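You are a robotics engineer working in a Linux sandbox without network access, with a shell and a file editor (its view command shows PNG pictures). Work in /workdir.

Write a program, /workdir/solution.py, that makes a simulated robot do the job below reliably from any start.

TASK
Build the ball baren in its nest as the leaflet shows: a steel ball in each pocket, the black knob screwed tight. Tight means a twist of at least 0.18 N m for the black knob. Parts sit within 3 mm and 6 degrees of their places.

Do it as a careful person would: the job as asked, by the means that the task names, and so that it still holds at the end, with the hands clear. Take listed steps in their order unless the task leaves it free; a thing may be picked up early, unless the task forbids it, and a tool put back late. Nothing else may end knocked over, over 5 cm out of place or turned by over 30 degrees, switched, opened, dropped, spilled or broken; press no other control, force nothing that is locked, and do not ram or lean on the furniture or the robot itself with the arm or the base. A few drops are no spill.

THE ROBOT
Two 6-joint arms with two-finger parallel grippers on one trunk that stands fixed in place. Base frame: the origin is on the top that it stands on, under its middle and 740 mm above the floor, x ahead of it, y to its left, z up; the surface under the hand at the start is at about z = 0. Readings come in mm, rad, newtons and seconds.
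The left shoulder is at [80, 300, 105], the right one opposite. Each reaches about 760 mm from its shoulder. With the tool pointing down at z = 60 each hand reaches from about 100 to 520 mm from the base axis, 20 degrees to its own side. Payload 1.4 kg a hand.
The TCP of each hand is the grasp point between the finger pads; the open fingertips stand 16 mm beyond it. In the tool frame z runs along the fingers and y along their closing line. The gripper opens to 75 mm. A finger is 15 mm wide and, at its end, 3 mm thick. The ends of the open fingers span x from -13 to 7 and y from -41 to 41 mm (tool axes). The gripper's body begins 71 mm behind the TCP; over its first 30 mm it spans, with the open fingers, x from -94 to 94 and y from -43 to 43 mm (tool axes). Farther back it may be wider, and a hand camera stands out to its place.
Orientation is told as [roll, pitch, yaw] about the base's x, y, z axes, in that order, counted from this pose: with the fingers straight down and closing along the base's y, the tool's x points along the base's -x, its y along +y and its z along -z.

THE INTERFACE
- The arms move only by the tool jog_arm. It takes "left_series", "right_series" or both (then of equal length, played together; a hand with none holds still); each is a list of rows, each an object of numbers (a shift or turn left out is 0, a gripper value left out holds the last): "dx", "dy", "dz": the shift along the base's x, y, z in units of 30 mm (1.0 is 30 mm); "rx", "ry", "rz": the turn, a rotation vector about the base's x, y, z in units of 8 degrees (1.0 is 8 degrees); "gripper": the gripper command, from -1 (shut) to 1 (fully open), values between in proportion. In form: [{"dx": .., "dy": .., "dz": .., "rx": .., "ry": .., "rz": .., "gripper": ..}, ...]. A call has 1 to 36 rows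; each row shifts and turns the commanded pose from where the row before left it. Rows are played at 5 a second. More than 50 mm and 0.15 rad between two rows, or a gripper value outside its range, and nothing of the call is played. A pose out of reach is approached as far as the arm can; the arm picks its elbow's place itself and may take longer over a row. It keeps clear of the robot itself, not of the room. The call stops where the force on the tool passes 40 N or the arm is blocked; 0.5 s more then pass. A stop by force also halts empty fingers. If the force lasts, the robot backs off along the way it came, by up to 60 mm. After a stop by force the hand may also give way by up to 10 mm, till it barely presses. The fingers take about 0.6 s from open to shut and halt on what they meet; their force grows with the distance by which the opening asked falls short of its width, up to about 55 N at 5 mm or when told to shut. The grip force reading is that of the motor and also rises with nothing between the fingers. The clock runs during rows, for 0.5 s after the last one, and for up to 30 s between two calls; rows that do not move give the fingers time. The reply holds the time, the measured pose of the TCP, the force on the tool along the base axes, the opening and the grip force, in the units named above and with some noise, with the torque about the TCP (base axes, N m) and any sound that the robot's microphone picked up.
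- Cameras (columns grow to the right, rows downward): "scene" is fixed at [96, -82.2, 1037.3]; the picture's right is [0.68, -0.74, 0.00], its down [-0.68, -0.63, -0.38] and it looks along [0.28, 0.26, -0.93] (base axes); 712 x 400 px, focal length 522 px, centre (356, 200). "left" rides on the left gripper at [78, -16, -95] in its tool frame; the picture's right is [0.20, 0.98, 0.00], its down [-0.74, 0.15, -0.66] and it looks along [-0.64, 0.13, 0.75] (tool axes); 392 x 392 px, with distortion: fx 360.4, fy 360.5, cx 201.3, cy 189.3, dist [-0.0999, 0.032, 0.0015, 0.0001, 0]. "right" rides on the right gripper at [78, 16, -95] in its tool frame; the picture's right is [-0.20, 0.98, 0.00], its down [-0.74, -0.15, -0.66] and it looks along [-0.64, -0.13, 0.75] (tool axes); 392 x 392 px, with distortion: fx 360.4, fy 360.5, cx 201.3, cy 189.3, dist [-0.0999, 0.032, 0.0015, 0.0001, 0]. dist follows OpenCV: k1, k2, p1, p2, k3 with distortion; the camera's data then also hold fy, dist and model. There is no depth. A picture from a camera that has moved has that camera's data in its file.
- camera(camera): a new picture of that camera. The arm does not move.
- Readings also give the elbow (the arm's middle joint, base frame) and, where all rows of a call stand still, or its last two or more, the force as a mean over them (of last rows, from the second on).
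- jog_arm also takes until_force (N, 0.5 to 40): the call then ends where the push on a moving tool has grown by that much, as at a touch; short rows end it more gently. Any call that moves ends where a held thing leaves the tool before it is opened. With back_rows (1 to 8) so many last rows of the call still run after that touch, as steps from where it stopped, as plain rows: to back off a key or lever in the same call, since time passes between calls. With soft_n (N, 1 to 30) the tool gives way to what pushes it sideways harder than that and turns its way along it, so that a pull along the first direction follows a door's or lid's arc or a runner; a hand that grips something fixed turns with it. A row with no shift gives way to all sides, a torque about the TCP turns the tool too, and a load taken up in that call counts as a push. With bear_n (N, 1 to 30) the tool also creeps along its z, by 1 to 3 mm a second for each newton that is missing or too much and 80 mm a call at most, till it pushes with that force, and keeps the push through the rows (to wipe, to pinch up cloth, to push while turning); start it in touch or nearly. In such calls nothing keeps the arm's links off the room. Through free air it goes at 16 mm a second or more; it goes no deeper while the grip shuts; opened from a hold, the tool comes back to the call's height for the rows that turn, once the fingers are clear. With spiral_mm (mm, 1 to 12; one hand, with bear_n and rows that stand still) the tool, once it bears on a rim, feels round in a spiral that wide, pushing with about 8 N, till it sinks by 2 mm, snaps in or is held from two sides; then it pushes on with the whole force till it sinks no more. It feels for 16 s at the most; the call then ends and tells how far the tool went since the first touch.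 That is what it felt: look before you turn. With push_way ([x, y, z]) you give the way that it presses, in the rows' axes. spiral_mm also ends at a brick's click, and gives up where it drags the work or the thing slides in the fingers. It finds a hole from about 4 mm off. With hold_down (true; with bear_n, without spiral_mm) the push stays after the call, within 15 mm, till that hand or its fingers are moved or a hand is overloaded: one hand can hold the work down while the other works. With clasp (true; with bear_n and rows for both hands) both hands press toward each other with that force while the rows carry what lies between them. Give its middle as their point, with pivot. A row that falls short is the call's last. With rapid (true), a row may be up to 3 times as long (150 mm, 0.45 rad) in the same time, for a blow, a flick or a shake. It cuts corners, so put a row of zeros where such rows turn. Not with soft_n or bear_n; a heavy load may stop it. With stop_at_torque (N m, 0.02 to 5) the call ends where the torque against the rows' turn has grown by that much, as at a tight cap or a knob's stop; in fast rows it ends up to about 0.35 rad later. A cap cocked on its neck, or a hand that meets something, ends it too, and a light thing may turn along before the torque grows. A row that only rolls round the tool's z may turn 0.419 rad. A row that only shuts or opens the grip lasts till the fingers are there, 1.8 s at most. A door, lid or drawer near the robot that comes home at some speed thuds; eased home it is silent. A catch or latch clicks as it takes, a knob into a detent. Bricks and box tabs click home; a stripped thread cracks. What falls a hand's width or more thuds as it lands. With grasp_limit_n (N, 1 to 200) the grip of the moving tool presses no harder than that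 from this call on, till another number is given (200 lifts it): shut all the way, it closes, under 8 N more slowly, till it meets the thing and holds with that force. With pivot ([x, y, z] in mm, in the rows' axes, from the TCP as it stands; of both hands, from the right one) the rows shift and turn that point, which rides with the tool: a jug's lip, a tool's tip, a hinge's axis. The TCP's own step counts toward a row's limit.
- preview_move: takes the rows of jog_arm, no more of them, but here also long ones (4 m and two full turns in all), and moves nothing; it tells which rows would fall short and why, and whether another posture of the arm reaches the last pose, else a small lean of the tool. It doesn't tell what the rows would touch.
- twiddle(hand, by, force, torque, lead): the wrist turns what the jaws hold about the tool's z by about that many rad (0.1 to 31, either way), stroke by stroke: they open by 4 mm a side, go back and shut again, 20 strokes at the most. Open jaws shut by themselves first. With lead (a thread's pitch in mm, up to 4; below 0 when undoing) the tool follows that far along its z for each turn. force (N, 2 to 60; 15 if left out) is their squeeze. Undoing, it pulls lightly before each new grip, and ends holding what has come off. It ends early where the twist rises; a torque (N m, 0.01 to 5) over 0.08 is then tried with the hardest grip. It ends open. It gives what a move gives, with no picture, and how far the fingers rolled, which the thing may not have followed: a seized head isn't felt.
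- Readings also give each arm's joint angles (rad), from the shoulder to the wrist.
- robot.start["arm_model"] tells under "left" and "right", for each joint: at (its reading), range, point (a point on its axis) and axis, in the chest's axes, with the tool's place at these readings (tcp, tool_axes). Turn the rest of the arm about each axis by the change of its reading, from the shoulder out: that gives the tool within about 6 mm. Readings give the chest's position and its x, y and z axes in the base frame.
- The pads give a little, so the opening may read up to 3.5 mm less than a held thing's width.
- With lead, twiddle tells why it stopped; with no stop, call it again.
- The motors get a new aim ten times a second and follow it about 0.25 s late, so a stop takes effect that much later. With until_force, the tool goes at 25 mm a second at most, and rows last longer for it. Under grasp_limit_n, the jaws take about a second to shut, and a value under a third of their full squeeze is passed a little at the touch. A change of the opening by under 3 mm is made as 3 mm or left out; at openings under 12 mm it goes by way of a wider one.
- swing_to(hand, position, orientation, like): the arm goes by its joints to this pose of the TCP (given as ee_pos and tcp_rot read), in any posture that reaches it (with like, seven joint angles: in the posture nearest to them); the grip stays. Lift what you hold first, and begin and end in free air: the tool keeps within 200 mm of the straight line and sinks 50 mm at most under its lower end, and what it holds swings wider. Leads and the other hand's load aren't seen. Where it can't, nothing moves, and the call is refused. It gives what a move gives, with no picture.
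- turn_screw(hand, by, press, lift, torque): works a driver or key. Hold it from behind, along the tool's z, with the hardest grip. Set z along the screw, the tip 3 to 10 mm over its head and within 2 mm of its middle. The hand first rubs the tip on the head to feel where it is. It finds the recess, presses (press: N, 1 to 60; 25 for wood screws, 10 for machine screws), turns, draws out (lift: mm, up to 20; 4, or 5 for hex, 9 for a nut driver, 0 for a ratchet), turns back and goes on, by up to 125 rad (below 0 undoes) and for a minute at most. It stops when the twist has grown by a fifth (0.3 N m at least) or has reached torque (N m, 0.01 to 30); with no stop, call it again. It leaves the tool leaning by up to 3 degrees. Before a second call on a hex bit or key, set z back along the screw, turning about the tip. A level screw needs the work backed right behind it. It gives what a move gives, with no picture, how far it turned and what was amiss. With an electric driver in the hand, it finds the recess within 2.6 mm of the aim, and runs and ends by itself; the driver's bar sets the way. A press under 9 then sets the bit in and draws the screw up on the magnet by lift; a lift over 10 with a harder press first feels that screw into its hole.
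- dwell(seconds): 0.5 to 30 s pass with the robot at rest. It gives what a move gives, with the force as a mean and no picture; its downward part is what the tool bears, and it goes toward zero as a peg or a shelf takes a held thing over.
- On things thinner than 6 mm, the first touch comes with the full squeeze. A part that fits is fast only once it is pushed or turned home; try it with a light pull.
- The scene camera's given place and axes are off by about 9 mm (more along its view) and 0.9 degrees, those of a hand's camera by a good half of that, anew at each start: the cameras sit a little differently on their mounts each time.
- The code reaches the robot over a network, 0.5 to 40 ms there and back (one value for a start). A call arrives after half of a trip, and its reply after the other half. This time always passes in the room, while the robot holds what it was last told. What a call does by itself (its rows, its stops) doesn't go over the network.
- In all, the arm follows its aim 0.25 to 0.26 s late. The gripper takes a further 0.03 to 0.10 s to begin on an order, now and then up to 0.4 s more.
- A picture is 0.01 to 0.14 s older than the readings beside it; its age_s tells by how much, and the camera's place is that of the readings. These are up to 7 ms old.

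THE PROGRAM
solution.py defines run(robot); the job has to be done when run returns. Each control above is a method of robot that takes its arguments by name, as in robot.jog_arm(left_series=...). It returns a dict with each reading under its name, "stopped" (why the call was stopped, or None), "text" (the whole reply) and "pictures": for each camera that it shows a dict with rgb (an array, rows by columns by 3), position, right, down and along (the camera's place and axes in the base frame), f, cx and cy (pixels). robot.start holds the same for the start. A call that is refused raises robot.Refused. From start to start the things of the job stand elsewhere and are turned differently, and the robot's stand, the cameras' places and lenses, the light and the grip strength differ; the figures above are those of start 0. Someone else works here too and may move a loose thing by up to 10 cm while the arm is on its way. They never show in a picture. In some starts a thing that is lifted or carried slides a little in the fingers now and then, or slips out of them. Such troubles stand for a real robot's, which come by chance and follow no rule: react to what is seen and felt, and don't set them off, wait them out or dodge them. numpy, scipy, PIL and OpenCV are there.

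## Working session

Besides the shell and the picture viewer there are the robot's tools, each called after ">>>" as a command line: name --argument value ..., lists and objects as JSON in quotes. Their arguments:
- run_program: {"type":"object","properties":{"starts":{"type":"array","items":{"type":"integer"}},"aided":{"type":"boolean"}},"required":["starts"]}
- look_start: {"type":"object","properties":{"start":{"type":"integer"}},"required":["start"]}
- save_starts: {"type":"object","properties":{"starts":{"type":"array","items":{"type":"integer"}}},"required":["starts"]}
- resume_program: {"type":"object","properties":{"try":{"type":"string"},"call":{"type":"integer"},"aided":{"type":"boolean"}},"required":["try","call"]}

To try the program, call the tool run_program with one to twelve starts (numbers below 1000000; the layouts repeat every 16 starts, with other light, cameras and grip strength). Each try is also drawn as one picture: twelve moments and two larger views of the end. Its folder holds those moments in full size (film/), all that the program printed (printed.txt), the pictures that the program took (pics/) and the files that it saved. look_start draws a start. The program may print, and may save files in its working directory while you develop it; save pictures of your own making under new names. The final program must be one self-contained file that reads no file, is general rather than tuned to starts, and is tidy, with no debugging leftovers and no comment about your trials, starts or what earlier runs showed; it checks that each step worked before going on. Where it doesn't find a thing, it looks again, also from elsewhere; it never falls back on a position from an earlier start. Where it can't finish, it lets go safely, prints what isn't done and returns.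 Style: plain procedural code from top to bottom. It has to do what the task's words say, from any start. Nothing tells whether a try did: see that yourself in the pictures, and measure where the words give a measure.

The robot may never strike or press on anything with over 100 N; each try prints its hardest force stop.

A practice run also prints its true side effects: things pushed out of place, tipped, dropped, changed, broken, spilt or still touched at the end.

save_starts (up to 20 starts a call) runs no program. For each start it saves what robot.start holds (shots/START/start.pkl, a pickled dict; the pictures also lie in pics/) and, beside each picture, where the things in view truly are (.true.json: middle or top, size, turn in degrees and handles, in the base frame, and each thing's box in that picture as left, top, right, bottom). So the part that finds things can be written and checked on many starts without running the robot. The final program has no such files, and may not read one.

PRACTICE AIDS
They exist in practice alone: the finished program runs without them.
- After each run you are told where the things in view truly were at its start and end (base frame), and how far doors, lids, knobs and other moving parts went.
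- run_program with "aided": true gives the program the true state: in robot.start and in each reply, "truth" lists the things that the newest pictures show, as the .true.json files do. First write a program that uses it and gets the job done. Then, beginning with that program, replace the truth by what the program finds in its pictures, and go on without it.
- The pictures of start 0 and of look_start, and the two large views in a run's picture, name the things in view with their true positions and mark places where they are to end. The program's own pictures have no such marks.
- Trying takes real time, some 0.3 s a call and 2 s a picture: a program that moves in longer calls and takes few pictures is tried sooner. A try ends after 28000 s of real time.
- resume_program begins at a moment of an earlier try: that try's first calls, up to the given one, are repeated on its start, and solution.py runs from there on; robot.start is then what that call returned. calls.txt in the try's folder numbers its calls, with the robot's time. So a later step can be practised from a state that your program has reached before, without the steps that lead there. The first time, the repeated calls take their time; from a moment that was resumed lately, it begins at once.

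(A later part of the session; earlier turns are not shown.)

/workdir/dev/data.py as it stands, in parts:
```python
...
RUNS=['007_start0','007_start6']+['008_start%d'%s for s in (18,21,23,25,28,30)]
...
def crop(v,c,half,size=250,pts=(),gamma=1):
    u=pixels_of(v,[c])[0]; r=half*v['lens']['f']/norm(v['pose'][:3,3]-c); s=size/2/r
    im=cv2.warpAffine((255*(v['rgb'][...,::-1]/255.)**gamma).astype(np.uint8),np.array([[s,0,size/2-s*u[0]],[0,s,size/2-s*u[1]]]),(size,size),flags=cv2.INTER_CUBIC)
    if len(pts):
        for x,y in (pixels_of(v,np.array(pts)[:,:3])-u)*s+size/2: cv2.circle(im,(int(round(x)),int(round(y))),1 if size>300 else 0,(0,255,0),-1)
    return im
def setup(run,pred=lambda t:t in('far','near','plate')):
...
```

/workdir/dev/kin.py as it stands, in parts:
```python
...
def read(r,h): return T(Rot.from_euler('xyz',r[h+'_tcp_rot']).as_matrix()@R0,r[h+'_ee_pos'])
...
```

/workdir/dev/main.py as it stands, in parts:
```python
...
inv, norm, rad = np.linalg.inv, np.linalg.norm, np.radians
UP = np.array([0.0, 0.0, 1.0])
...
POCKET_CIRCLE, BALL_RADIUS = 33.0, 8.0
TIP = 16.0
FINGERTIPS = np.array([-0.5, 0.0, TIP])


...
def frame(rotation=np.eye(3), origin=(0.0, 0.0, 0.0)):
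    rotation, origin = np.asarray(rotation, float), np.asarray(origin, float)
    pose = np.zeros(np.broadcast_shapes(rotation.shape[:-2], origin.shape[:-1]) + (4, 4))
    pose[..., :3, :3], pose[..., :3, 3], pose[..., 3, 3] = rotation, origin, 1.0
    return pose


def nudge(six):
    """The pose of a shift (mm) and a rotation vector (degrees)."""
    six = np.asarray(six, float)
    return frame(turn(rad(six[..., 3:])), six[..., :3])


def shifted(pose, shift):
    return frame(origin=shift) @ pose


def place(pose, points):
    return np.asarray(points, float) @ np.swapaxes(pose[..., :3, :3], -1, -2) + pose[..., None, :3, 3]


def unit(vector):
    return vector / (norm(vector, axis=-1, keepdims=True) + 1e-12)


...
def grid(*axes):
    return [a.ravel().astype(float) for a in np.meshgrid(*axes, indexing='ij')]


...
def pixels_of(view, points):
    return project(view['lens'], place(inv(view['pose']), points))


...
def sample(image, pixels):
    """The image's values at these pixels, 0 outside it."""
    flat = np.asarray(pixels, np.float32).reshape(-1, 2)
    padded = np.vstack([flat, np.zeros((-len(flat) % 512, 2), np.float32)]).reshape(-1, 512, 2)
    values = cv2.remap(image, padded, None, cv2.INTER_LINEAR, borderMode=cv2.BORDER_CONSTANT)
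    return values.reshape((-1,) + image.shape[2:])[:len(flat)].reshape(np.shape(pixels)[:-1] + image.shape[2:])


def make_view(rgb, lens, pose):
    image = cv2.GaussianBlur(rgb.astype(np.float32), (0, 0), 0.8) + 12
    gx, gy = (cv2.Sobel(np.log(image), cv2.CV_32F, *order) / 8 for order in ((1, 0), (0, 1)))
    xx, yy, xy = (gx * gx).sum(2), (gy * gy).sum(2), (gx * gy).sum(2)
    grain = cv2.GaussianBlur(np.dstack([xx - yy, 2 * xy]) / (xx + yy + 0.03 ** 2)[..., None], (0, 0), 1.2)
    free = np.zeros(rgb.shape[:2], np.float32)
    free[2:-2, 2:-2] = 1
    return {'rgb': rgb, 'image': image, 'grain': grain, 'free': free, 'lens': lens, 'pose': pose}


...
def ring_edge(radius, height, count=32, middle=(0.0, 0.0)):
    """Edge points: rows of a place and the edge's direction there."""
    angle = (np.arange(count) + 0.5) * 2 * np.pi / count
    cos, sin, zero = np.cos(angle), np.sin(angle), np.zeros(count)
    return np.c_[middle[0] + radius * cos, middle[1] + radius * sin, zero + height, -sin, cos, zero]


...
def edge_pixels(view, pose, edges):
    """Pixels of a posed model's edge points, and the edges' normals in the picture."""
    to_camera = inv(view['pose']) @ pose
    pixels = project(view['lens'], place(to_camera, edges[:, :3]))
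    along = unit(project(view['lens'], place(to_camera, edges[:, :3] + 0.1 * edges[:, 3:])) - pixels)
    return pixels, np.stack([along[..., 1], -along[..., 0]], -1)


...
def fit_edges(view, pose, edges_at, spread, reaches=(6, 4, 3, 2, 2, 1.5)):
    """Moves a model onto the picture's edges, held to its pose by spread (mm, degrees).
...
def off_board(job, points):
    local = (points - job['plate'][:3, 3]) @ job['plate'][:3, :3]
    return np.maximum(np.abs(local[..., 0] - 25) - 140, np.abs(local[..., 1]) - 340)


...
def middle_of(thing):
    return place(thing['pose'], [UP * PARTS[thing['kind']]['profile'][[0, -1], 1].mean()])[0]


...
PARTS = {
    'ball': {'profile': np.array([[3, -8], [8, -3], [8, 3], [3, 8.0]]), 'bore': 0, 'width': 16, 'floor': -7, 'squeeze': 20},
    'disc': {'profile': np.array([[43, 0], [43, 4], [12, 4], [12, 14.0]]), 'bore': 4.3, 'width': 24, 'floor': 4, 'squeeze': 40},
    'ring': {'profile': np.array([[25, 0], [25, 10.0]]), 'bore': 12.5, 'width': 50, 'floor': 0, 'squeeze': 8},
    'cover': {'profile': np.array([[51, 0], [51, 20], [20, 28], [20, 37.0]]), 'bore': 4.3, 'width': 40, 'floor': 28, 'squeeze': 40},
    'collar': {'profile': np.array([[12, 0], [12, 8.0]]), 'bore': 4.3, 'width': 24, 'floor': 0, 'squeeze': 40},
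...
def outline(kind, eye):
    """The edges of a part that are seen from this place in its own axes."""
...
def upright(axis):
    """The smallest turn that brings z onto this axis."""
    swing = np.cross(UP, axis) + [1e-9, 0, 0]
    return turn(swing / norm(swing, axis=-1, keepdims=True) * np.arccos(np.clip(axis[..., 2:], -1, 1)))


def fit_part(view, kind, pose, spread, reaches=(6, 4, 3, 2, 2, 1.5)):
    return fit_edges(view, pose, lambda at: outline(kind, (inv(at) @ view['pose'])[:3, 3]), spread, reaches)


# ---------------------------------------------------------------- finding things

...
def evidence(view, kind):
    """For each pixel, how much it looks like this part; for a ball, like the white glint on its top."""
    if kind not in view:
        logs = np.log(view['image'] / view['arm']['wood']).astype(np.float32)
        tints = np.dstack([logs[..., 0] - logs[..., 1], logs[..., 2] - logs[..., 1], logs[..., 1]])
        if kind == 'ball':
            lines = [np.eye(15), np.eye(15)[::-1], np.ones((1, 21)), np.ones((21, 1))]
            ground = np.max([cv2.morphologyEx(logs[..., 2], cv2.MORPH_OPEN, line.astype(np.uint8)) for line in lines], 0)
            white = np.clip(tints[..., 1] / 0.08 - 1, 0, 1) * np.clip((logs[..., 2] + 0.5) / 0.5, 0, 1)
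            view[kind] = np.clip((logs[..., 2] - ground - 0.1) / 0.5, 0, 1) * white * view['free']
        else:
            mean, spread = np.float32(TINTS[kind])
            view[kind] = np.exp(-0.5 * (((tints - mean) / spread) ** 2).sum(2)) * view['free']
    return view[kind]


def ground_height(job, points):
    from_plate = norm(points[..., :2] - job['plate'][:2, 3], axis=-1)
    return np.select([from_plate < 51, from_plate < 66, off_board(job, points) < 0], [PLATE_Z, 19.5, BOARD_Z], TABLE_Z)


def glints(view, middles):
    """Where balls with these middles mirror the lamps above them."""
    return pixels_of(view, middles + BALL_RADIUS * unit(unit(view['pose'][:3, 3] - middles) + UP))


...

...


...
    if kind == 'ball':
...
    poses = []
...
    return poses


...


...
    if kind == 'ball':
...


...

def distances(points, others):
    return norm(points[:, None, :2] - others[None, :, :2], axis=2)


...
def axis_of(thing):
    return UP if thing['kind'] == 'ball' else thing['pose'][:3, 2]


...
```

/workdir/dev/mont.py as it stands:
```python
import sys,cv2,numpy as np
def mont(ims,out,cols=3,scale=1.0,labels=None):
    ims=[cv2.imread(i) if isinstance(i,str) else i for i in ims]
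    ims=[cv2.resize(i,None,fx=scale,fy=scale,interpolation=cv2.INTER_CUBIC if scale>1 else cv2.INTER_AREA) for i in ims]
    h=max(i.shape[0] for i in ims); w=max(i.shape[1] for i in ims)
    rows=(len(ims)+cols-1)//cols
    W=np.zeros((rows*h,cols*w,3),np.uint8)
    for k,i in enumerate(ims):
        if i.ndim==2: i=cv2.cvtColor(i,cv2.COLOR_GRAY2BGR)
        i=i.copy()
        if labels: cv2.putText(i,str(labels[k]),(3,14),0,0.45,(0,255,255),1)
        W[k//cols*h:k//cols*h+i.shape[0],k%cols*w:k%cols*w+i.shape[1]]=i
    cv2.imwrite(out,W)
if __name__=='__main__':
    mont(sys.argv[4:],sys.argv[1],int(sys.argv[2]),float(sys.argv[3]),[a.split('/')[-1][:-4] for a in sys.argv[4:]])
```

```bash
cd /workdir/dev; python3 - <<'E'
s=open('main.py').read()
s=s.replace("white = np.clip(tints[..., 1] / 0.1, 0, 1)","white = np.clip(tints[..., 1] / 0.08 - 1, 0, 1)")
s=s.replace('''def distances(points, others):''','''def cone(tilt, count):
    angles = np.arange(count) * 2 * np.pi / count
    return list(np.c_[np.sin(rad(tilt)) * np.cos(angles), np.sin(rad(tilt)) * np.sin(angles), np.cos(rad(tilt)) + 0 * angles])


def resting_poses(job, kind, middle, reach):
    """The ways in which this part may lie about here: flat, tilted on an edge, or for the knob toppled."""
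    radius, height = PARTS[kind]['profile'].max(0)
    around = np.vstack([middle + ring_edge(r, 0, 12)[:, :3] for r in (0, reach / 2, reach + (kind != 'ball') * radius)])
    levels = np.unique(ground_height(job, around))
    if kind == 'ball':
        return [frame(origin=[middle[0], middle[1], level + BALL_RADIUS]) for level in levels]
    axes = [UP] + ([-UP] + cone(60, 24) if kind == 'knob' else [])
    ways = [(axis, level) for axis in axes for level in levels]
    ways += [(axis, level) for axis in cone(8, 6) + cone(17, 12) + cone(26, 12) for level in levels[:-1]]
    poses = []
    for axis, level in ways:
        rims = place(frame(upright(axis)), rim_points(kind))
        origin = middle - axis * height / 2
        poses.append(frame(upright(axis), [origin[0], origin[1], level - rims[:, 2].min()]))
    return poses


def rim_points(kind):
    return np.vstack([ring_edge(radius, height, 12)[:, :3] for radius, height in PARTS[kind]['profile']])


def colour_match(view, kind, pose, shifts):
    """How well the colours agree with the part at this pose, for each of its shifts."""
    if kind == 'ball':
        blur = 1.3 * view['lens']['f'] / norm(view['pose'][:3, 3] - pose[:3, 3])
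        return 2.5 * sample(cv2.GaussianBlur(evidence(view, kind), (0, 0), blur), glints(view, pose[:3, 3] + shifts))
    pixels = pixels_of(view, place(pose, rim_points(kind) * [0.75, 0.75, 0.9]) + shifts[:, None])
    return sample(evidence(view, kind), pixels).sum(1) / np.maximum(sample(view['free'], pixels).sum(1), pixels.shape[1] / 2)


def best_shift(view, kind, pose, reach):
    """Slides a part over the ground to where its edges and colours match best; returns the score and the pose."""
    step = norm(view['pose'][:3, 3] - pose[:3, 3]) / 150
    across = np.arange(-(reach // step), reach // step + 1) * step
    shifts = np.transpose(grid(across, across, [0]))
    colour = colour_match(view, kind, pose, shifts)
    likely = np.argsort(-colour)[:max(len(colour) // 3, 25)]
    edges = outline(kind, (inv(pose) @ view['pose'])[:3, 3])
    normals = edge_pixels(view, pose, edges)[1]
    wanted = np.c_[normals[:, 0] ** 2 - normals[:, 1] ** 2, 2 * normals[:, 0] * normals[:, 1]]
    pixels = pixels_of(view, place(pose, edges[:, :3]) + shifts[likely, None])
    scores = ((sample(view['grain'], pixels) * wanted).sum(2) * sample(view['free'], pixels)).mean(1) + 0.4 * colour[likely]
    return scores.max(), shifted(pose, shifts[likely[scores.argmax()]])


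def spins(kind, pose):
    """The pose in each turn about its axis that looks different."""
    return [pose @ nudge([0, 0, 0, 0, 0, angle]) for angle in ((0, 10, 20) if kind == 'knob' else (0,))]


def measure(job, view, kind, middle, reach):
    """The part that lies within reach (mm) of this middle, or None if the picture shows none."""
    tried = sorted((best_shift(view, kind, pose, reach) for pose in resting_poses(job, kind, middle, reach)),
                   key=lambda match: -match[0])
    best = (-np.inf, None, 0.0)
    for _, start in tried[:5]:
        flat = abs(start[2, 2]) > 0.999
        spread = [1.5, 1.5, 0.1, 0.1, 0.1, 0.1] if kind == 'ball' else [4, 4, 0.7, 0.3, 0.3, 5] if flat else [4, 4, 2, 5, 5, 5]
        for spun in spins(kind, start):
            pose, quality = fit_part(view, kind, spun, spread, (3, 2, 2, 1.5) if kind == 'ball' else (6, 4, 3, 2, 2, 1.5))
            merit = quality + 0.06 * flat - 0.05 * min(unsupported(job, kind, pose), 6)
            if merit > best[0]:
                best = (merit, pose, quality)
    _, pose, quality = best
    colour = colour_match(view, kind, pose, np.zeros((1, 3)))[0]
    thing = {'kind': kind, 'pose': pose, 'quality': quality, 'colour': colour}
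    return thing


def unsupported(job, kind, pose):
    """How far a part at this pose would float above the ground or reach into it (mm)."""
    if kind == 'ball':
        points = pose[:3, 3] + np.vstack([ring_edge(r, -np.sqrt(64 - r * r), 12)[:, :3] for r in (1.5, 4, 6)])
    else:
        points = place(pose, np.vstack([rim_points(kind) * [share, share, 1] for share in (0.5, 0.75, 1)]))
    gaps = np.maximum(points[:, 2] - ground_height(job, points), -np.abs(off_board(job, points)))
    return max(abs(gaps.min()) - 1, 0)


def distances(points, others):''')
s=s.replace('''

def load_points(thing, grip):
    """The rims of a held thing, in tool axes."""
    return place(grip, np.vstack([ring_edge(radius, height, 12)[:, :3] for radius, height in PARTS[thing['kind']]['profile']]))
''','')
open('main.py','w').write(s)
E
cat > t22.py <<'E'
from data import *
import time,collections
rng=np.random.default_rng(0); S=collections.defaultdict(list); bad=[]
for run in RUNS:
    job,V,T=setup(run,lambda t:True); t0=time.time()
    for v in V:
        close=v['tag'][0]=='close'
        for t in v['truth']:
            k=t['name'].split()[-1]; c=np.array(t['centre'])
            if k not in PARTS: continue
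            loc=place(inv(v['pose']),[c])[0]; u=pixels_of(v,[c])
            if close and (v['tag'][1]!=t['name'] or norm(v['tag'][2]-c)>3): continue
            if not close and (v['tag']=='plate' or loc[2]>330 or k=='ball' or sample(v['free'],pixels_of(v,c+ring_edge(t['size'][0]/2,0)[:,:3])).mean()<.7): continue
            g=c+np.r_[rng.uniform(-10,10,2),0]; t1=time.time(); th=measure(job,v,k,g,15 if close else 25); dt=time.time()-t1
            e=middle_of(th)-c; tilt=np.degrees(np.arccos(axis_of(th)[2]))-(t['tilt'] if k!='ball' else 0)
            g=c+np.r_[unit(rng.normal(size=2))*(t['size'][0]+15),0]; no=measure(job,v,k,g,15)
            S[k,close].append([norm(e[:2]),abs(e[2]),abs(tilt),th['quality'],th['colour'],no['quality'],no['colour'],dt])
            if norm(e)>4.5 or abs(tilt)>5: print(run,k,close,e,'tilt',t['tilt'],'%.0f q%.2f'%(tilt,th['quality'])); bad.append(crop(v,c,t['size'][0]*.8+8,230,place(th['pose'],outline(k,(inv(th['pose'])@v['pose'])[:3,3])[:,:3]),.7))
np.set_printoptions(precision=2)
for k,a in sorted(S.items()):
    a=np.array(a); print(k,len(a),'xy,z,tilt 90%',np.percentile(a[:,:3],90,0),'q',np.percentile(a[:,3],[0,10,50]),'col',np.percentile(a[:,4],[0,10,50]),'false q',np.percentile(a[:,5],[90,100]),'col',np.percentile(a[:,6],[90,100]),'%.2fs'%a[:,7].mean())
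if bad: mont(bad[:24],'/tmp/m.png',6)
E
python3 t22.py
```

```text
007_start0 cover True [10.  -2.5 -0.4] tilt 0 0 q0.14
007_start6 knob False [-1.  -1.9  1.6] tilt 60 -36 q0.64
007_start6 knob False [-6.2  3.   0.2] tilt 60 -51 q0.75
007_start6 cover True [-0.5  4.9 -0.7] tilt 0 0 q0.17
007_start6 knob True [-0.7 -4.2  1. ] tilt 60 -33 q0.47
007_start6 knob True [-6.2 -3.   1.7] tilt 60 -34 q0.46
008_start18 ring False [ 1.3  4.9 -1. ] tilt 14 -2 q0.93
008_start18 ball True [-4.2  2.3  0. ] tilt 0 0 q0.61
008_start18 collar False [ 2.5  4.8 -6.3] tilt 0 5 q0.90
008_start18 collar False [ 2.1  4.8 -6.6] tilt 0 4 q0.90
008_start21 ball True [5.7 1.6 0. ] tilt 0 0 q0.62
008_start21 ring True [4.1 1.7 1.4] tilt 0 0 q0.88
008_start21 knob True [ 1.2 -7.9  3.2] tilt 0 58 q0.52
008_start21 collar False [ 0.9 -0.5  3.2] tilt 0 15 q0.76
008_start21 knob True [4.  0.4 3.9] tilt 0 60 q0.55
008_start23 knob True [-7.2 15.8  4.3] tilt 180 -120 q0.49
008_start25 knob False [ 4.2  2.  -5.1] tilt 0 25 q0.82
008_start25 knob True [ 0.8 -2.8  5.3] tilt 0 59 q0.51
008_start28 knob True [-0.1 -0.1  0.4] tilt 0 9 q0.68
('ball', True) 31 xy,z,tilt 90% [3.64 0.   0.  ] q [0.34 0.43 0.58] col [0.53 1.31 1.65] false q [0.5  0.86] col [0.   1.65] 0.01s
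('collar', False) 18 xy,z,tilt 90% [3.38 4.12 4.62] q [0.76 0.82 0.93] col [0.55 0.63 0.73] false q [0.34 0.46] col [0.01 0.02] 0.09s
('collar', True) 16 xy,z,tilt 90% [2.12 0.45 0.05] q [0.86 0.88 0.94] col [0.26 0.53 0.63] false q [0.26 0.29] col [0.06 0.22] 0.08s
('cover', False) 3 xy,z,tilt 90% [2.57 0.76 0.25] q [0.73 0.74 0.8 ] col [0.36 0.4  0.53] false q [0.22 0.24] col [0.02 0.02] 0.12s
('cover', True) 14 xy,z,tilt 90% [4.2  1.16 0.43] q [0.14 0.31 0.72] col [0.39 0.43 0.49] false q [0.28 0.33] col [0.   0.02] 0.06s
('disc', False) 2 xy,z,tilt 90% [2.03 0.58 0.23] q [0.85 0.85 0.86] col [0.84 0.84 0.84] false q [0.17 0.19] col [0.01 0.02] 0.15s
('disc', True) 12 xy,z,tilt 90% [2.11 1.82 0.17] q [0.83 0.84 0.88] col [0.55 0.64 0.79] false q [0.41 0.41] col [0.41 0.58] 0.13s
('knob', False) 12 xy,z,tilt 90% [ 4.53  1.53 34.69] q [0.55 0.64 0.78] col [0.53 0.54 0.65] false q [0.45 0.57] col [0.16 0.7 ] 0.39s
('knob', True) 22 xy,z,tilt 90% [ 6.59  3.85 59.27] q [0.46 0.5  0.7 ] col [0.44 0.46 0.63] false q [0.46 0.55] col [0.58 0.8 ] 0.32s
('ring', False) 8 xy,z,tilt 90% [4.22 1.12 1.56] q [0.93 0.94 0.97] col [0.7  0.72 0.81] false q [0.29 0.32] col [0. 0.] 0.11s
('ring', True) 16 xy,z,tilt 90% [3.57 2.22 0.7 ] q [0.88 0.93 0.97] col [0.62 0.72 0.87] false q [0.3  0.35] col [0.11 0.25] 0.11s
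```

```bash
cd /workdir/dev; python3 - <<'E'
s=open('main.py').read()
a=s.index("def resting_poses("); b=s.index("def rim_points(")
s=s[:a]+'''def resting_poses(job, kind, middle, reach):
    """The ways in which a part may lie about here, each with its odds and how far a fit may take it (mm, degrees)."""
    radius, height = PARTS[kind]['profile'].max(0)
    around = np.vstack([middle + ring_edge(r, 0, 12)[:, :3] for r in (0, reach / 2, reach + (kind != 'ball') * radius)])
    levels = np.unique(ground_height(job, around))
    if kind == 'ball':
        return [(frame(origin=[*middle[:2], level + BALL_RADIUS]), 0, [1, 1, 0.1, 0.1, 0.1, 0.1]) for level in levels]
    flat, toppled, tilted = [4, 4, 0.5, 0.1, 0.1, 5], [4, 4, 0.5, 0.5, 0.5, 8], [4, 4, 2, 5, 5, 5]
    ways = [([UP], levels, 0, flat)]
    if kind == 'knob':
        ways += [([-UP], levels, -0.01, flat), (cone(60, 24), levels, -0.03, toppled)]
    else:
        ways += [(cone(8, 6) + cone(17, 12) + cone(26, 12), levels[:-1], -0.05, tilted)]
    poses = []
    for axes, heights, odds, spread in ways:
        for axis in axes:
            origin, lowest = middle - axis * height / 2, place(frame(upright(axis)), rim_points(kind))[:, 2].min()
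            poses += [(frame(upright(axis), [*origin[:2], level - lowest]), odds, spread) for level in heights]
    return poses


'''+s[b:]
a=s.index("def best_shift("); b=s.index("def unsupported(")
s=s[:a]+'''def match(view, kind, pose, shifts=np.zeros((1, 3))):
    """How well the picture's edges and colours agree with the part at this pose, for each of its shifts."""
    edges = outline(kind, (inv(pose) @ view['pose'])[:3, 3])
    normals = edge_pixels(view, pose, edges)[1]
    wanted = np.c_[normals[:, 0] ** 2 - normals[:, 1] ** 2, 2 * normals[:, 0] * normals[:, 1]]
    pixels = pixels_of(view, place(pose, edges[:, :3]) + shifts[:, None])
    free = sample(view['free'], pixels)
    agreement = ((sample(view['grain'], pixels) * wanted).sum(2) * free).sum(1) / np.maximum(free.sum(1), 0.6 * len(edges))
    return agreement + 0.4 * colour_match(view, kind, pose, shifts)


def best_shift(view, kind, pose, reach):
    """Slides a part over the ground to where it matches best; returns the score and the pose."""
    step = norm(view['pose'][:3, 3] - pose[:3, 3]) / 150
    across = np.arange(-(reach // step), reach // step + 1) * step
    shifts = np.transpose(grid(across, across, [0]))
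    shifts = shifts[np.argsort(-colour_match(view, kind, pose, shifts))[:max(len(shifts) // 2, 25)]]
    scores = match(view, kind, pose, shifts)
    return scores.max(), shifted(pose, shifts[scores.argmax()])


def best_fit(view, kind, pose, spread):
    """Fits a part to the picture's edges, in whichever turn about its axis matches best."""
    reaches = (3, 2, 2, 1.5) if kind == 'ball' else (6, 4, 3, 2, 2, 1.5)
    fits = [fit_edges(view, pose @ nudge([0, 0, 0, 0, 0, spin]), lambda at: outline(kind, (inv(at) @ view['pose'])[:3, 3]),
                      spread, reaches)[0] for spin in ((0, 10, 20) if kind == 'knob' else (0,))]
    return max(((match(view, kind, fit)[0], fit) for fit in fits), key=lambda found: found[0])


def measure(job, views, kind, middle, reach):
    """The best match of a part within reach (mm) of this middle, as the last of the pictures places it."""
    def merit(matches, odds):
        scores, poses = zip(*matches)
        scatter = norm(np.ptp([pose[:3, 3] for pose in poses], axis=0))
        return np.mean(scores) + odds - 0.02 * max(scatter - 2, 0) - 0.02 * min(unsupported(job, kind, poses[-1]), 6)

    tried = [([best_shift(view, kind, pose, reach) for view in views], odds, spread)
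             for pose, odds, spread in resting_poses(job, kind, middle, reach)]
    tried.sort(key=lambda way: -merit(*way[:2]))
    fitted = [([best_fit(view, kind, pose, spread) for view, (_, pose) in zip(views, matches)], odds)
              for matches, odds, spread in tried[:5]]
    matches, odds = max(fitted, key=lambda way: merit(*way))
    return {'kind': kind, 'pose': matches[-1][1], 'score': merit(matches, odds)}


'''+s[b:]
a=s.index("def fit_part("); b=s.index("# ---------------------------------------------------------------- finding things")
s=s[:a]+s[b:]
s=s.replace("return 2.5 * sample(cv2.GaussianBlur(evidence","return 1.5 * sample(cv2.GaussianBlur(evidence")
open('main.py','w').write(s)
E
cat > t22.py <<'E'
from data import *
import time,collections
rng=np.random.default_rng(0); S=collections.defaultdict(list); bad=[]
for run in RUNS:
    job,V,T=setup(run,lambda t:True); G=collections.defaultdict(list)
    for v in V:
        if v['tag'][0]=='close':
            for t in v['truth']:
                if v['tag'][1]==t['name'] and norm(v['tag'][2]-t['centre'])<3: G[t['name'].split()[-1],tuple(t['centre']),t['tilt'],t['size'][0],v['arm']['name']].append(v)
    for (k,c,tl,size,_),W in G.items():
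      c=np.array(c)
      for W in ([W,W[::-1]] if len(W)>1 else [W]):
            v=W[-1]; g=c+np.r_[rng.uniform(-10,10,2),0]; t1=time.time(); th=measure(job,W,k,g,15); dt=time.time()-t1
            e=middle_of(th)-c; tilt=np.degrees(np.arccos(axis_of(th)[2]))-(tl if k!='ball' else 0)
            g=c+np.r_[unit(rng.normal(size=2))*(size+15),0]; no=measure(job,W,k,g,15)
            S[k].append([norm(e[:2]),abs(e[2]),abs(tilt),th['score'],no['score'],dt])
            if norm(e)>4 or abs(tilt)>5: print(run,k,e,'tilt',tl,'%.0f q%.2f'%(tilt,th['score'])); bad.append(crop(v,c,size*.8+8,280,place(th['pose'],outline(k,(inv(th['pose'])@v['pose'])[:3,3])[:,:3]),.7))
np.set_printoptions(precision=2)
for k,a in sorted(S.items()):
    a=np.array(a); print(k,len(a),'xy,z,tilt 90%',np.percentile(a[:,:3],90,0),'score',np.percentile(a[:,3],[0,10,50]),'false',np.percentile(a[:,4],[50,90,100]),'%.2fs'%a[:,5].mean())
if bad: mont(bad[:15],'/tmp/m.png',5)
E
python3 t22.py
```

```text
007_start0 ring [ 2.5 -2.4  2.5] tilt 11 -0 q1.09
007_start6 cover [ 4.3  5.3 -0.7] tilt 0 0 q0.58
008_start18 ball [-4.1  2.4 -0. ] tilt 0 0 q0.70
008_start18 ball [-3.8  1.6  0. ] tilt 0 0 q0.89
008_start18 cover [14.3 14.4 -0.5] tilt 0 0 q0.32
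008_start21 ball [4.8 2.1 0. ] tilt 0 0 q0.93
008_start21 ring [4.6 1.6 0.5] tilt 0 0 q1.13
008_start23 knob [11.3  7.6 -0.5] tilt 180 -0 q0.40
008_start23 knob [-0.8  7.4 -0.5] tilt 180 -180 q0.49
ball 31 xy,z,tilt 90% [3.66 0.01 0.  ] score [0.7  0.89 0.96] false [0.23 0.51 0.83] 0.01s
collar 16 xy,z,tilt 90% [2.31 0.22 0.01] score [0.93 0.93 1.01] false [-0.04  0.19  0.25] 0.12s
cover 14 xy,z,tilt 90% [5.54 0.62 0.04] score [0.32 0.64 0.88] false [-0.03  0.06  0.09] 0.13s
disc 12 xy,z,tilt 90% [2.2  1.61 0.04] score [1.02 1.02 1.09] false [0.04 0.12 0.14] 0.30s
knob 22 xy,z,tilt 90% [2.1  0.81 0.2 ] score [0.4  0.76 0.9 ] false [0.17 0.33 0.4 ] 0.63s
ring 16 xy,z,tilt 90% [3.66 2.15 0.67] score [1.03 1.06 1.15] false [-0.05  0.11  0.13] 0.27s
```

View /tmp/m.png

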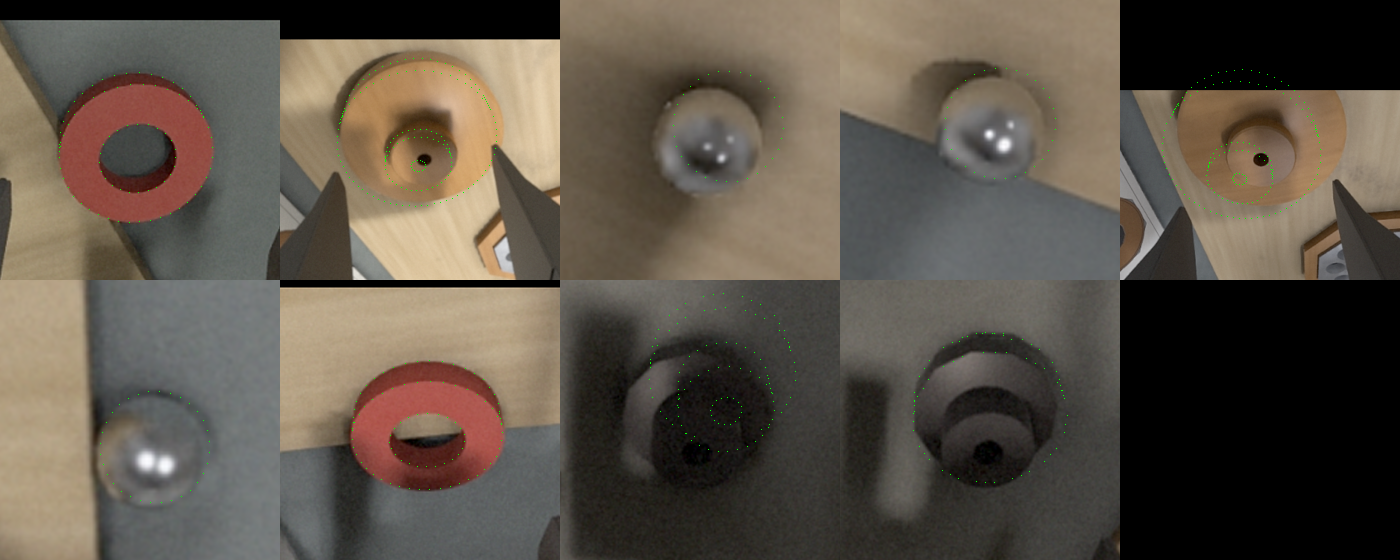

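```bash
cd /workdir/dev; python3 - <<'E'
s=open('main.py').read()
s=s.replace("""    shifts = shifts[np.argsort(-colour_match(view, kind, pose, shifts))[:max(len(shifts) // 2, 25)]]
""","")
s=s.replace("""        blur = 1.3 * view['lens']['f'] / norm(view['pose'][:3, 3] - pose[:3, 3])
        return 1.5 * sample(cv2.GaussianBlur(evidence(view, kind), (0, 0), blur), glints(view, pose[:3, 3] + shifts))
""","""        size = int(6 * view['lens']['f'] / norm(view['pose'][:3, 3] - pose[:3, 3])) | 1
        spread = cv2.dilate(evidence(view, kind), cv2.getStructuringElement(cv2.MORPH_ELLIPSE, (size, size)))
        return 1.3 * sample(cv2.blur(spread, (size // 2, size // 2)), glints(view, pose[:3, 3] + shifts))
""")
s=s.replace("""    gx, gy = (cv2.Sobel(np.log(image), cv2.CV_32F, *order) / 8 for order in ((1, 0), (0, 1)))""","""    smooth = np.log(cv2.GaussianBlur(image, (0, 0), GB))
    gx, gy = (cv2.Sobel(smooth, cv2.CV_32F, *order) / 8 for order in ((1, 0), (0, 1)))""")
s=s.replace("(xx + yy + 0.03 ** 2)[..., None], (0, 0), 1.2)","(xx + yy + GF ** 2)[..., None], (0, 0), GS)")
s=s.replace("TIP = 16.0\n","TIP = 16.0\nGB,GF,GS=0.01,0.03,1.2\n")
s=s.replace("""    return {'kind': kind, 'pose': matches[-1][1], 'score': merit(matches, odds)}""","""    scores, poses = zip(*matches)
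    return {'kind': kind, 'pose': poses[np.argmax(scores + 0.1 * np.arange(len(views)))], 'score': merit(matches, odds)}""")
s=s.replace("as the last of the pictures places it","placed by a clear and late picture")
open('main.py','w').write(s)
s=open('t22.py').read()
s=s.replace("rng=np","M.GB,M.GF,M.GS=map(float,sys.argv[1:4]); rng=np")
open('t22.py','w').write(s)
E
(python3 t22.py 0.01 0.03 1.2 > /tmp/a.txt; python3 t22.py 1.3 0.015 0.8 > /tmp/c.txt) & python3 t22.py 1.0 0.02 1.0 > /tmp/b.txt;  python3 t22.py 1.0 0.01 1.0 > /tmp/d.txt; wait; tail -n 20 /tmp/[abcd].txt
```

```text
==> /tmp/a.txt <==
007_start0 ring [ 2.5 -2.4  2.5] tilt 11 -0 q1.09
007_start0 ring [ 2.5 -2.4  2.5] tilt 11 -0 q1.11
008_start18 ball [-3.9  1.1  0. ] tilt 0 0 q1.08
008_start21 ball [ 5.8  1.5 -0. ] tilt 0 0 q1.02
008_start21 ring [4.6 1.6 0.5] tilt 0 0 q1.13
008_start23 knob [ 2.5  5.5 -0.5] tilt 180 -180 q0.73
008_start23 knob [-0.8  7.4 -0.5] tilt 180 -180 q0.73
ball 31 xy,z,tilt 90% [3.49 0.   0.  ] score [1.02 1.04 1.13] false [0.27 0.76 0.85] 0.01s
collar 16 xy,z,tilt 90% [2.18 0.22 0.01] score [0.93 0.93 1.01] false [-0.01  0.2   0.26] 0.18s
cover 14 xy,z,tilt 90% [2.32 0.45 0.04] score [0.79 0.8  0.88] false [-0.05  0.05  0.12] 0.17s
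disc 12 xy,z,tilt 90% [2.18 1.61 0.04] score [1.02 1.02 1.09] false [0.02 0.08 0.11] 0.43s
knob 22 xy,z,tilt 90% [1.99 0.81 0.38] score [0.73 0.78 0.9 ] false [0.17 0.33 0.4 ] 0.73s
ring 16 xy,z,tilt 90% [3.57 2.33 0.51] score [1.03 1.06 1.15] false [0.04 0.11 0.17] 0.40s

==> /tmp/b.txt <==
007_start0 ring [ 2.5 -2.4  2.5] tilt 11 -0 q1.16
007_start0 ring [ 2.5 -2.4  2.5] tilt 11 -0 q1.17
008_start18 ball [-4.4 -1.2 -0. ] tilt 0 0 q1.11
008_start21 ball [4.8 2.1 0. ] tilt 0 0 q1.01
008_start21 ring [4.6 1.6 0.5] tilt 0 0 q1.22
008_start23 knob [ 2.5  5.5 -0.5] tilt 180 -180 q0.84
008_start23 knob [-0.8  7.4 -0.5] tilt 180 -180 q0.84
ball 31 xy,z,tilt 90% [3.21 0.01 0.  ] score [1.01 1.08 1.19] false [0.34 0.86 0.9 ] 0.01s
collar 16 xy,z,tilt 90% [2.18 0.22 0.01] score [0.98 1.01 1.08] false [0.05 0.26 0.3 ] 0.17s
cover 14 xy,z,tilt 90% [2.32 0.45 0.04] score [0.89 0.9  0.96] false [-0.08  0.08  0.15] 0.18s
disc 12 xy,z,tilt 90% [2.18 1.61 0.04] score [1.1  1.1  1.17] false [0.06 0.14 0.16] 0.44s
knob 22 xy,z,tilt 90% [1.99 0.77 0.37] score [0.83 0.84 0.98] false [0.21 0.35 0.43] 0.71s
ring 16 xy,z,tilt 90% [3.57 2.4  0.45] score [1.09 1.13 1.22] false [0.03 0.13 0.19] 0.39s

==> /tmp/c.txt <==
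007_start0 ring [ 2.5 -2.4  2.5] tilt 11 -0 q1.17
007_start0 ring [ 2.5 -2.4  2.5] tilt 11 -0 q1.19
008_start18 ball [-4.4 -1.2 -0. ] tilt 0 0 q1.13
008_start21 ball [4.8 2.1 0. ] tilt 0 0 q1.02
008_start21 ring [4.6 1.6 0.5] tilt 0 0 q1.24
008_start23 knob [-0.8  7.4 -0.5] tilt 180 -180 q0.88
008_start23 knob [-0.8  7.4 -0.5] tilt 180 -180 q0.88
ball 31 xy,z,tilt 90% [3.21 0.01 0.  ] score [1.02 1.1  1.22] false [0.37 0.87 0.91] 0.01s
collar 16 xy,z,tilt 90% [2.18 0.22 0.01] score [1.   1.02 1.1 ] false [0.05 0.28 0.36] 0.16s
cover 14 xy,z,tilt 90% [2.32 0.45 0.04] score [0.94 0.94 0.99] false [-0.05  0.1   0.18] 0.16s
disc 12 xy,z,tilt 90% [2.18 1.61 0.04] score [1.13 1.13 1.19] false [0.08 0.16 0.18] 0.41s
knob 22 xy,z,tilt 90% [1.99 0.77 0.28] score [0.85 0.88 1.01] false [0.25 0.39 0.44] 0.69s
ring 16 xy,z,tilt 90% [3.57 2.4  0.45] score [1.11 1.14 1.24] false [0.07 0.15 0.25] 0.38s

==> /tmp/d.txt <==
007_start0 ring [ 2.5 -2.4  2.5] tilt 11 -0 q1.17
007_start0 ring [ 2.5 -2.4  2.5] tilt 11 -0 q1.18
008_start18 ball [-4.4 -1.2 -0. ] tilt 0 0 q1.13
008_start21 ball [ 5.8  1.5 -0. ] tilt 0 0 q1.07
008_start21 ring [4.6 1.6 0.5] tilt 0 0 q1.23
008_start23 knob [-0.8  7.4 -0.5] tilt 180 -180 q0.86
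008_start23 knob [-0.8  7.4 -0.5] tilt 180 -180 q0.86
ball 31 xy,z,tilt 90% [3.21 0.01 0.  ] score [1.03 1.1  1.22] false [0.42 0.87 0.91] 0.01s
collar 16 xy,z,tilt 90% [2.18 0.22 0.01] score [1.   1.02 1.1 ] false [0.07 0.29 0.39] 0.16s
cover 14 xy,z,tilt 90% [2.32 0.45 0.04] score [0.94 0.94 1.01] false [-0.07  0.09  0.15] 0.16s
disc 12 xy,z,tilt 90% [2.18 1.61 0.04] score [1.13 1.13 1.19] false [0.08 0.15 0.19] 0.42s
knob 22 xy,z,tilt 90% [1.99 0.77 0.28] score [0.84 0.86 1.01] false [0.25 0.38 0.45] 0.69s
ring 16 xy,z,tilt 90% [3.57 2.4  0.45] score [1.11 1.14 1.23] false [0.06 0.15 0.26] 0.38s
```

```bash
cd /workdir/dev; python3 - <<'E'
s=open('main.py').read()
s=s.replace("GB,GF,GS=0.01,0.03,1.2\n","").replace("(0, 0), GB)","(0, 0), 1.0)").replace("GF ** 2","0.02 ** 2").replace("(0, 0), GS)","(0, 0), 1.0)")
open('main.py','w').write(s)
E
sed -i 's/M.GB,M.GF,M.GS=map(float,sys.argv\[1:4\]); //' t22.py
cat > t23.py <<'E'
from data import *
np.set_printoptions(precision=2); ims=[]
for run,n in (('008_start23',2),('007_start0',4)):
  job,V,T=setup(run,lambda t:t=='plate' or t[0]=='close' and 'knob' in t[1]); W=[v for v in V if v['tag']!='plate']; c=W[0]['tag'][2]
  for v in W:
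    for pose,odds,sp in resting_poses(job,'knob',c,15)[:2]:
        s,p=best_shift(v,'knob',pose,15); s2,p2=best_fit(v,'knob',p,sp); print(run,pose[2,2].round(),'%.2f %.2f col %.2f'%(s,s2,colour_match(v,'knob',p2,np.zeros((1,3)))[0]),middle_of(dict(kind='knob',pose=p2))-c)
        if run[-2:]=='23': ims.append(crop(v,c,36,350,place(p2,outline('knob',(inv(p2)@v['pose'])[:3,3])[:,:3]),.5))
mont(ims,'/tmp/m.png',4)
E
python3 t23.py
```

```text
008_start23 1.0 0.85 0.92 col 0.53 [-0.78  7.41 -0.55]
008_start23 -1.0 0.92 0.99 col 0.52 [ 1.68  0.06 -0.21]
008_start23 1.0 0.79 0.83 col 0.31 [ 2.49  5.5  -0.5 ]
008_start23 -1.0 0.64 0.69 col 0.24 [-2.08 -0.68 -0.3 ]
007_start0 1.0 0.89 0.87 col 0.58 [-0.96  6.75 -0.47]
007_start0 -1.0 0.96 1.00 col 0.62 [ 1.15  0.37 -0.24]
007_start0 1.0 0.96 0.95 col 0.63 [ 2.58  5.44 -0.52]
007_start0 -1.0 0.99 1.02 col 0.66 [-0.46 -0.1  -0.28]
007_start0 1.0 0.73 0.73 col 0.47 [ -5.04 -13.97  -0.43]
007_start0 -1.0 0.91 0.95 col 0.52 [ 0.29  0.61 -0.39]
007_start0 1.0 0.66 0.67 col 0.37 [ 4.21 -7.57 -0.54]
007_start0 -1.0 0.80 0.84 col 0.44 [-0.56  1.44 -0.36]
```

View /tmp/m.png

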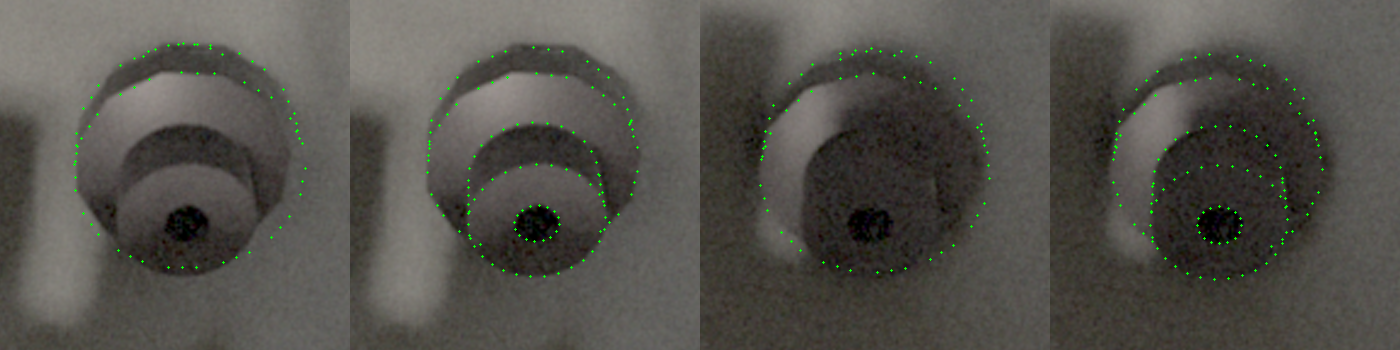

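```bash
cd /workdir/dev; python3 - <<'E'
s=open('main.py').read()
s=s.replace("""    return agreement + 0.4 * colour_match(view, kind, pose, shifts)
""","""    detail = len(edges) / 85 if kind == 'knob' else 1
    return 0.25 + (agreement - 0.25) * detail + 0.4 * colour_match(view, kind, pose, shifts)
""")
open('main.py','w').write(s)
E
python3 t23.py; python3 t22.py; python3 -c "
from main import *
for e in ([90,0,130],[90,0,-100],[150,0,20],[0,10,150]): print(len(outline('knob',np.array(e,float))))"
```

```text
008_start23 1.0 0.77 0.81 col 0.53 [-0.78  7.41 -0.55]
008_start23 -1.0 1.11 1.22 col 0.52 [ 1.68  0.06 -0.21]
008_start23 1.0 0.69 0.71 col 0.31 [ 2.49  5.5  -0.5 ]
008_start23 -1.0 0.76 0.83 col 0.24 [-2.08 -0.68 -0.3 ]
007_start0 1.0 0.79 0.76 col 0.56 [-0.89  6.65 -0.39]
007_start0 -1.0 1.16 1.22 col 0.62 [ 1.15  0.37 -0.24]
007_start0 1.0 0.85 0.83 col 0.63 [ 2.58  5.44 -0.52]
007_start0 -1.0 1.18 1.24 col 0.66 [-0.46 -0.1  -0.28]
007_start0 1.0 0.68 0.67 col 0.47 [ -5.04 -13.97  -0.43]
007_start0 -1.0 1.09 1.15 col 0.52 [ 0.29  0.61 -0.39]
007_start0 1.0 0.62 0.62 col 0.37 [ 4.21 -7.57 -0.54]
007_start0 -1.0 0.96 1.01 col 0.44 [-0.56  1.44 -0.36]
007_start0 ring [ 2.5 -2.4  2.5] tilt 11 -0 q1.16
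007_start0 ring [ 2.5 -2.4  2.5] tilt 11 -0 q1.17
008_start18 ball [-4.4 -1.2 -0. ] tilt 0 0 q1.11
008_start21 ball [4.8 2.1 0. ] tilt 0 0 q1.01
008_start21 ring [4.6 1.6 0.5] tilt 0 0 q1.22
ball 31 xy,z,tilt 90% [3.21 0.01 0.  ] score [1.01 1.08 1.19] false [0.34 0.86 0.9 ] 0.01s
collar 16 xy,z,tilt 90% [2.18 0.22 0.01] score [0.98 1.01 1.08] false [0.05 0.26 0.3 ] 0.14s
cover 14 xy,z,tilt 90% [2.32 0.45 0.04] score [0.89 0.9  0.96] false [-0.08  0.08  0.15] 0.15s
disc 12 xy,z,tilt 90% [2.18 1.61 0.04] score [1.1  1.1  1.17] false [0.06 0.14 0.16] 0.39s
knob 22 xy,z,tilt 90% [1.94 0.78 0.19] score [0.81 0.82 0.92] false [0.21 0.33 0.42] 0.66s
ring 16 xy,z,tilt 90% [3.57 2.4  0.45] score [1.09 1.13 1.22] false [0.03 0.13 0.19] 0.35s
69
117
80
36
```

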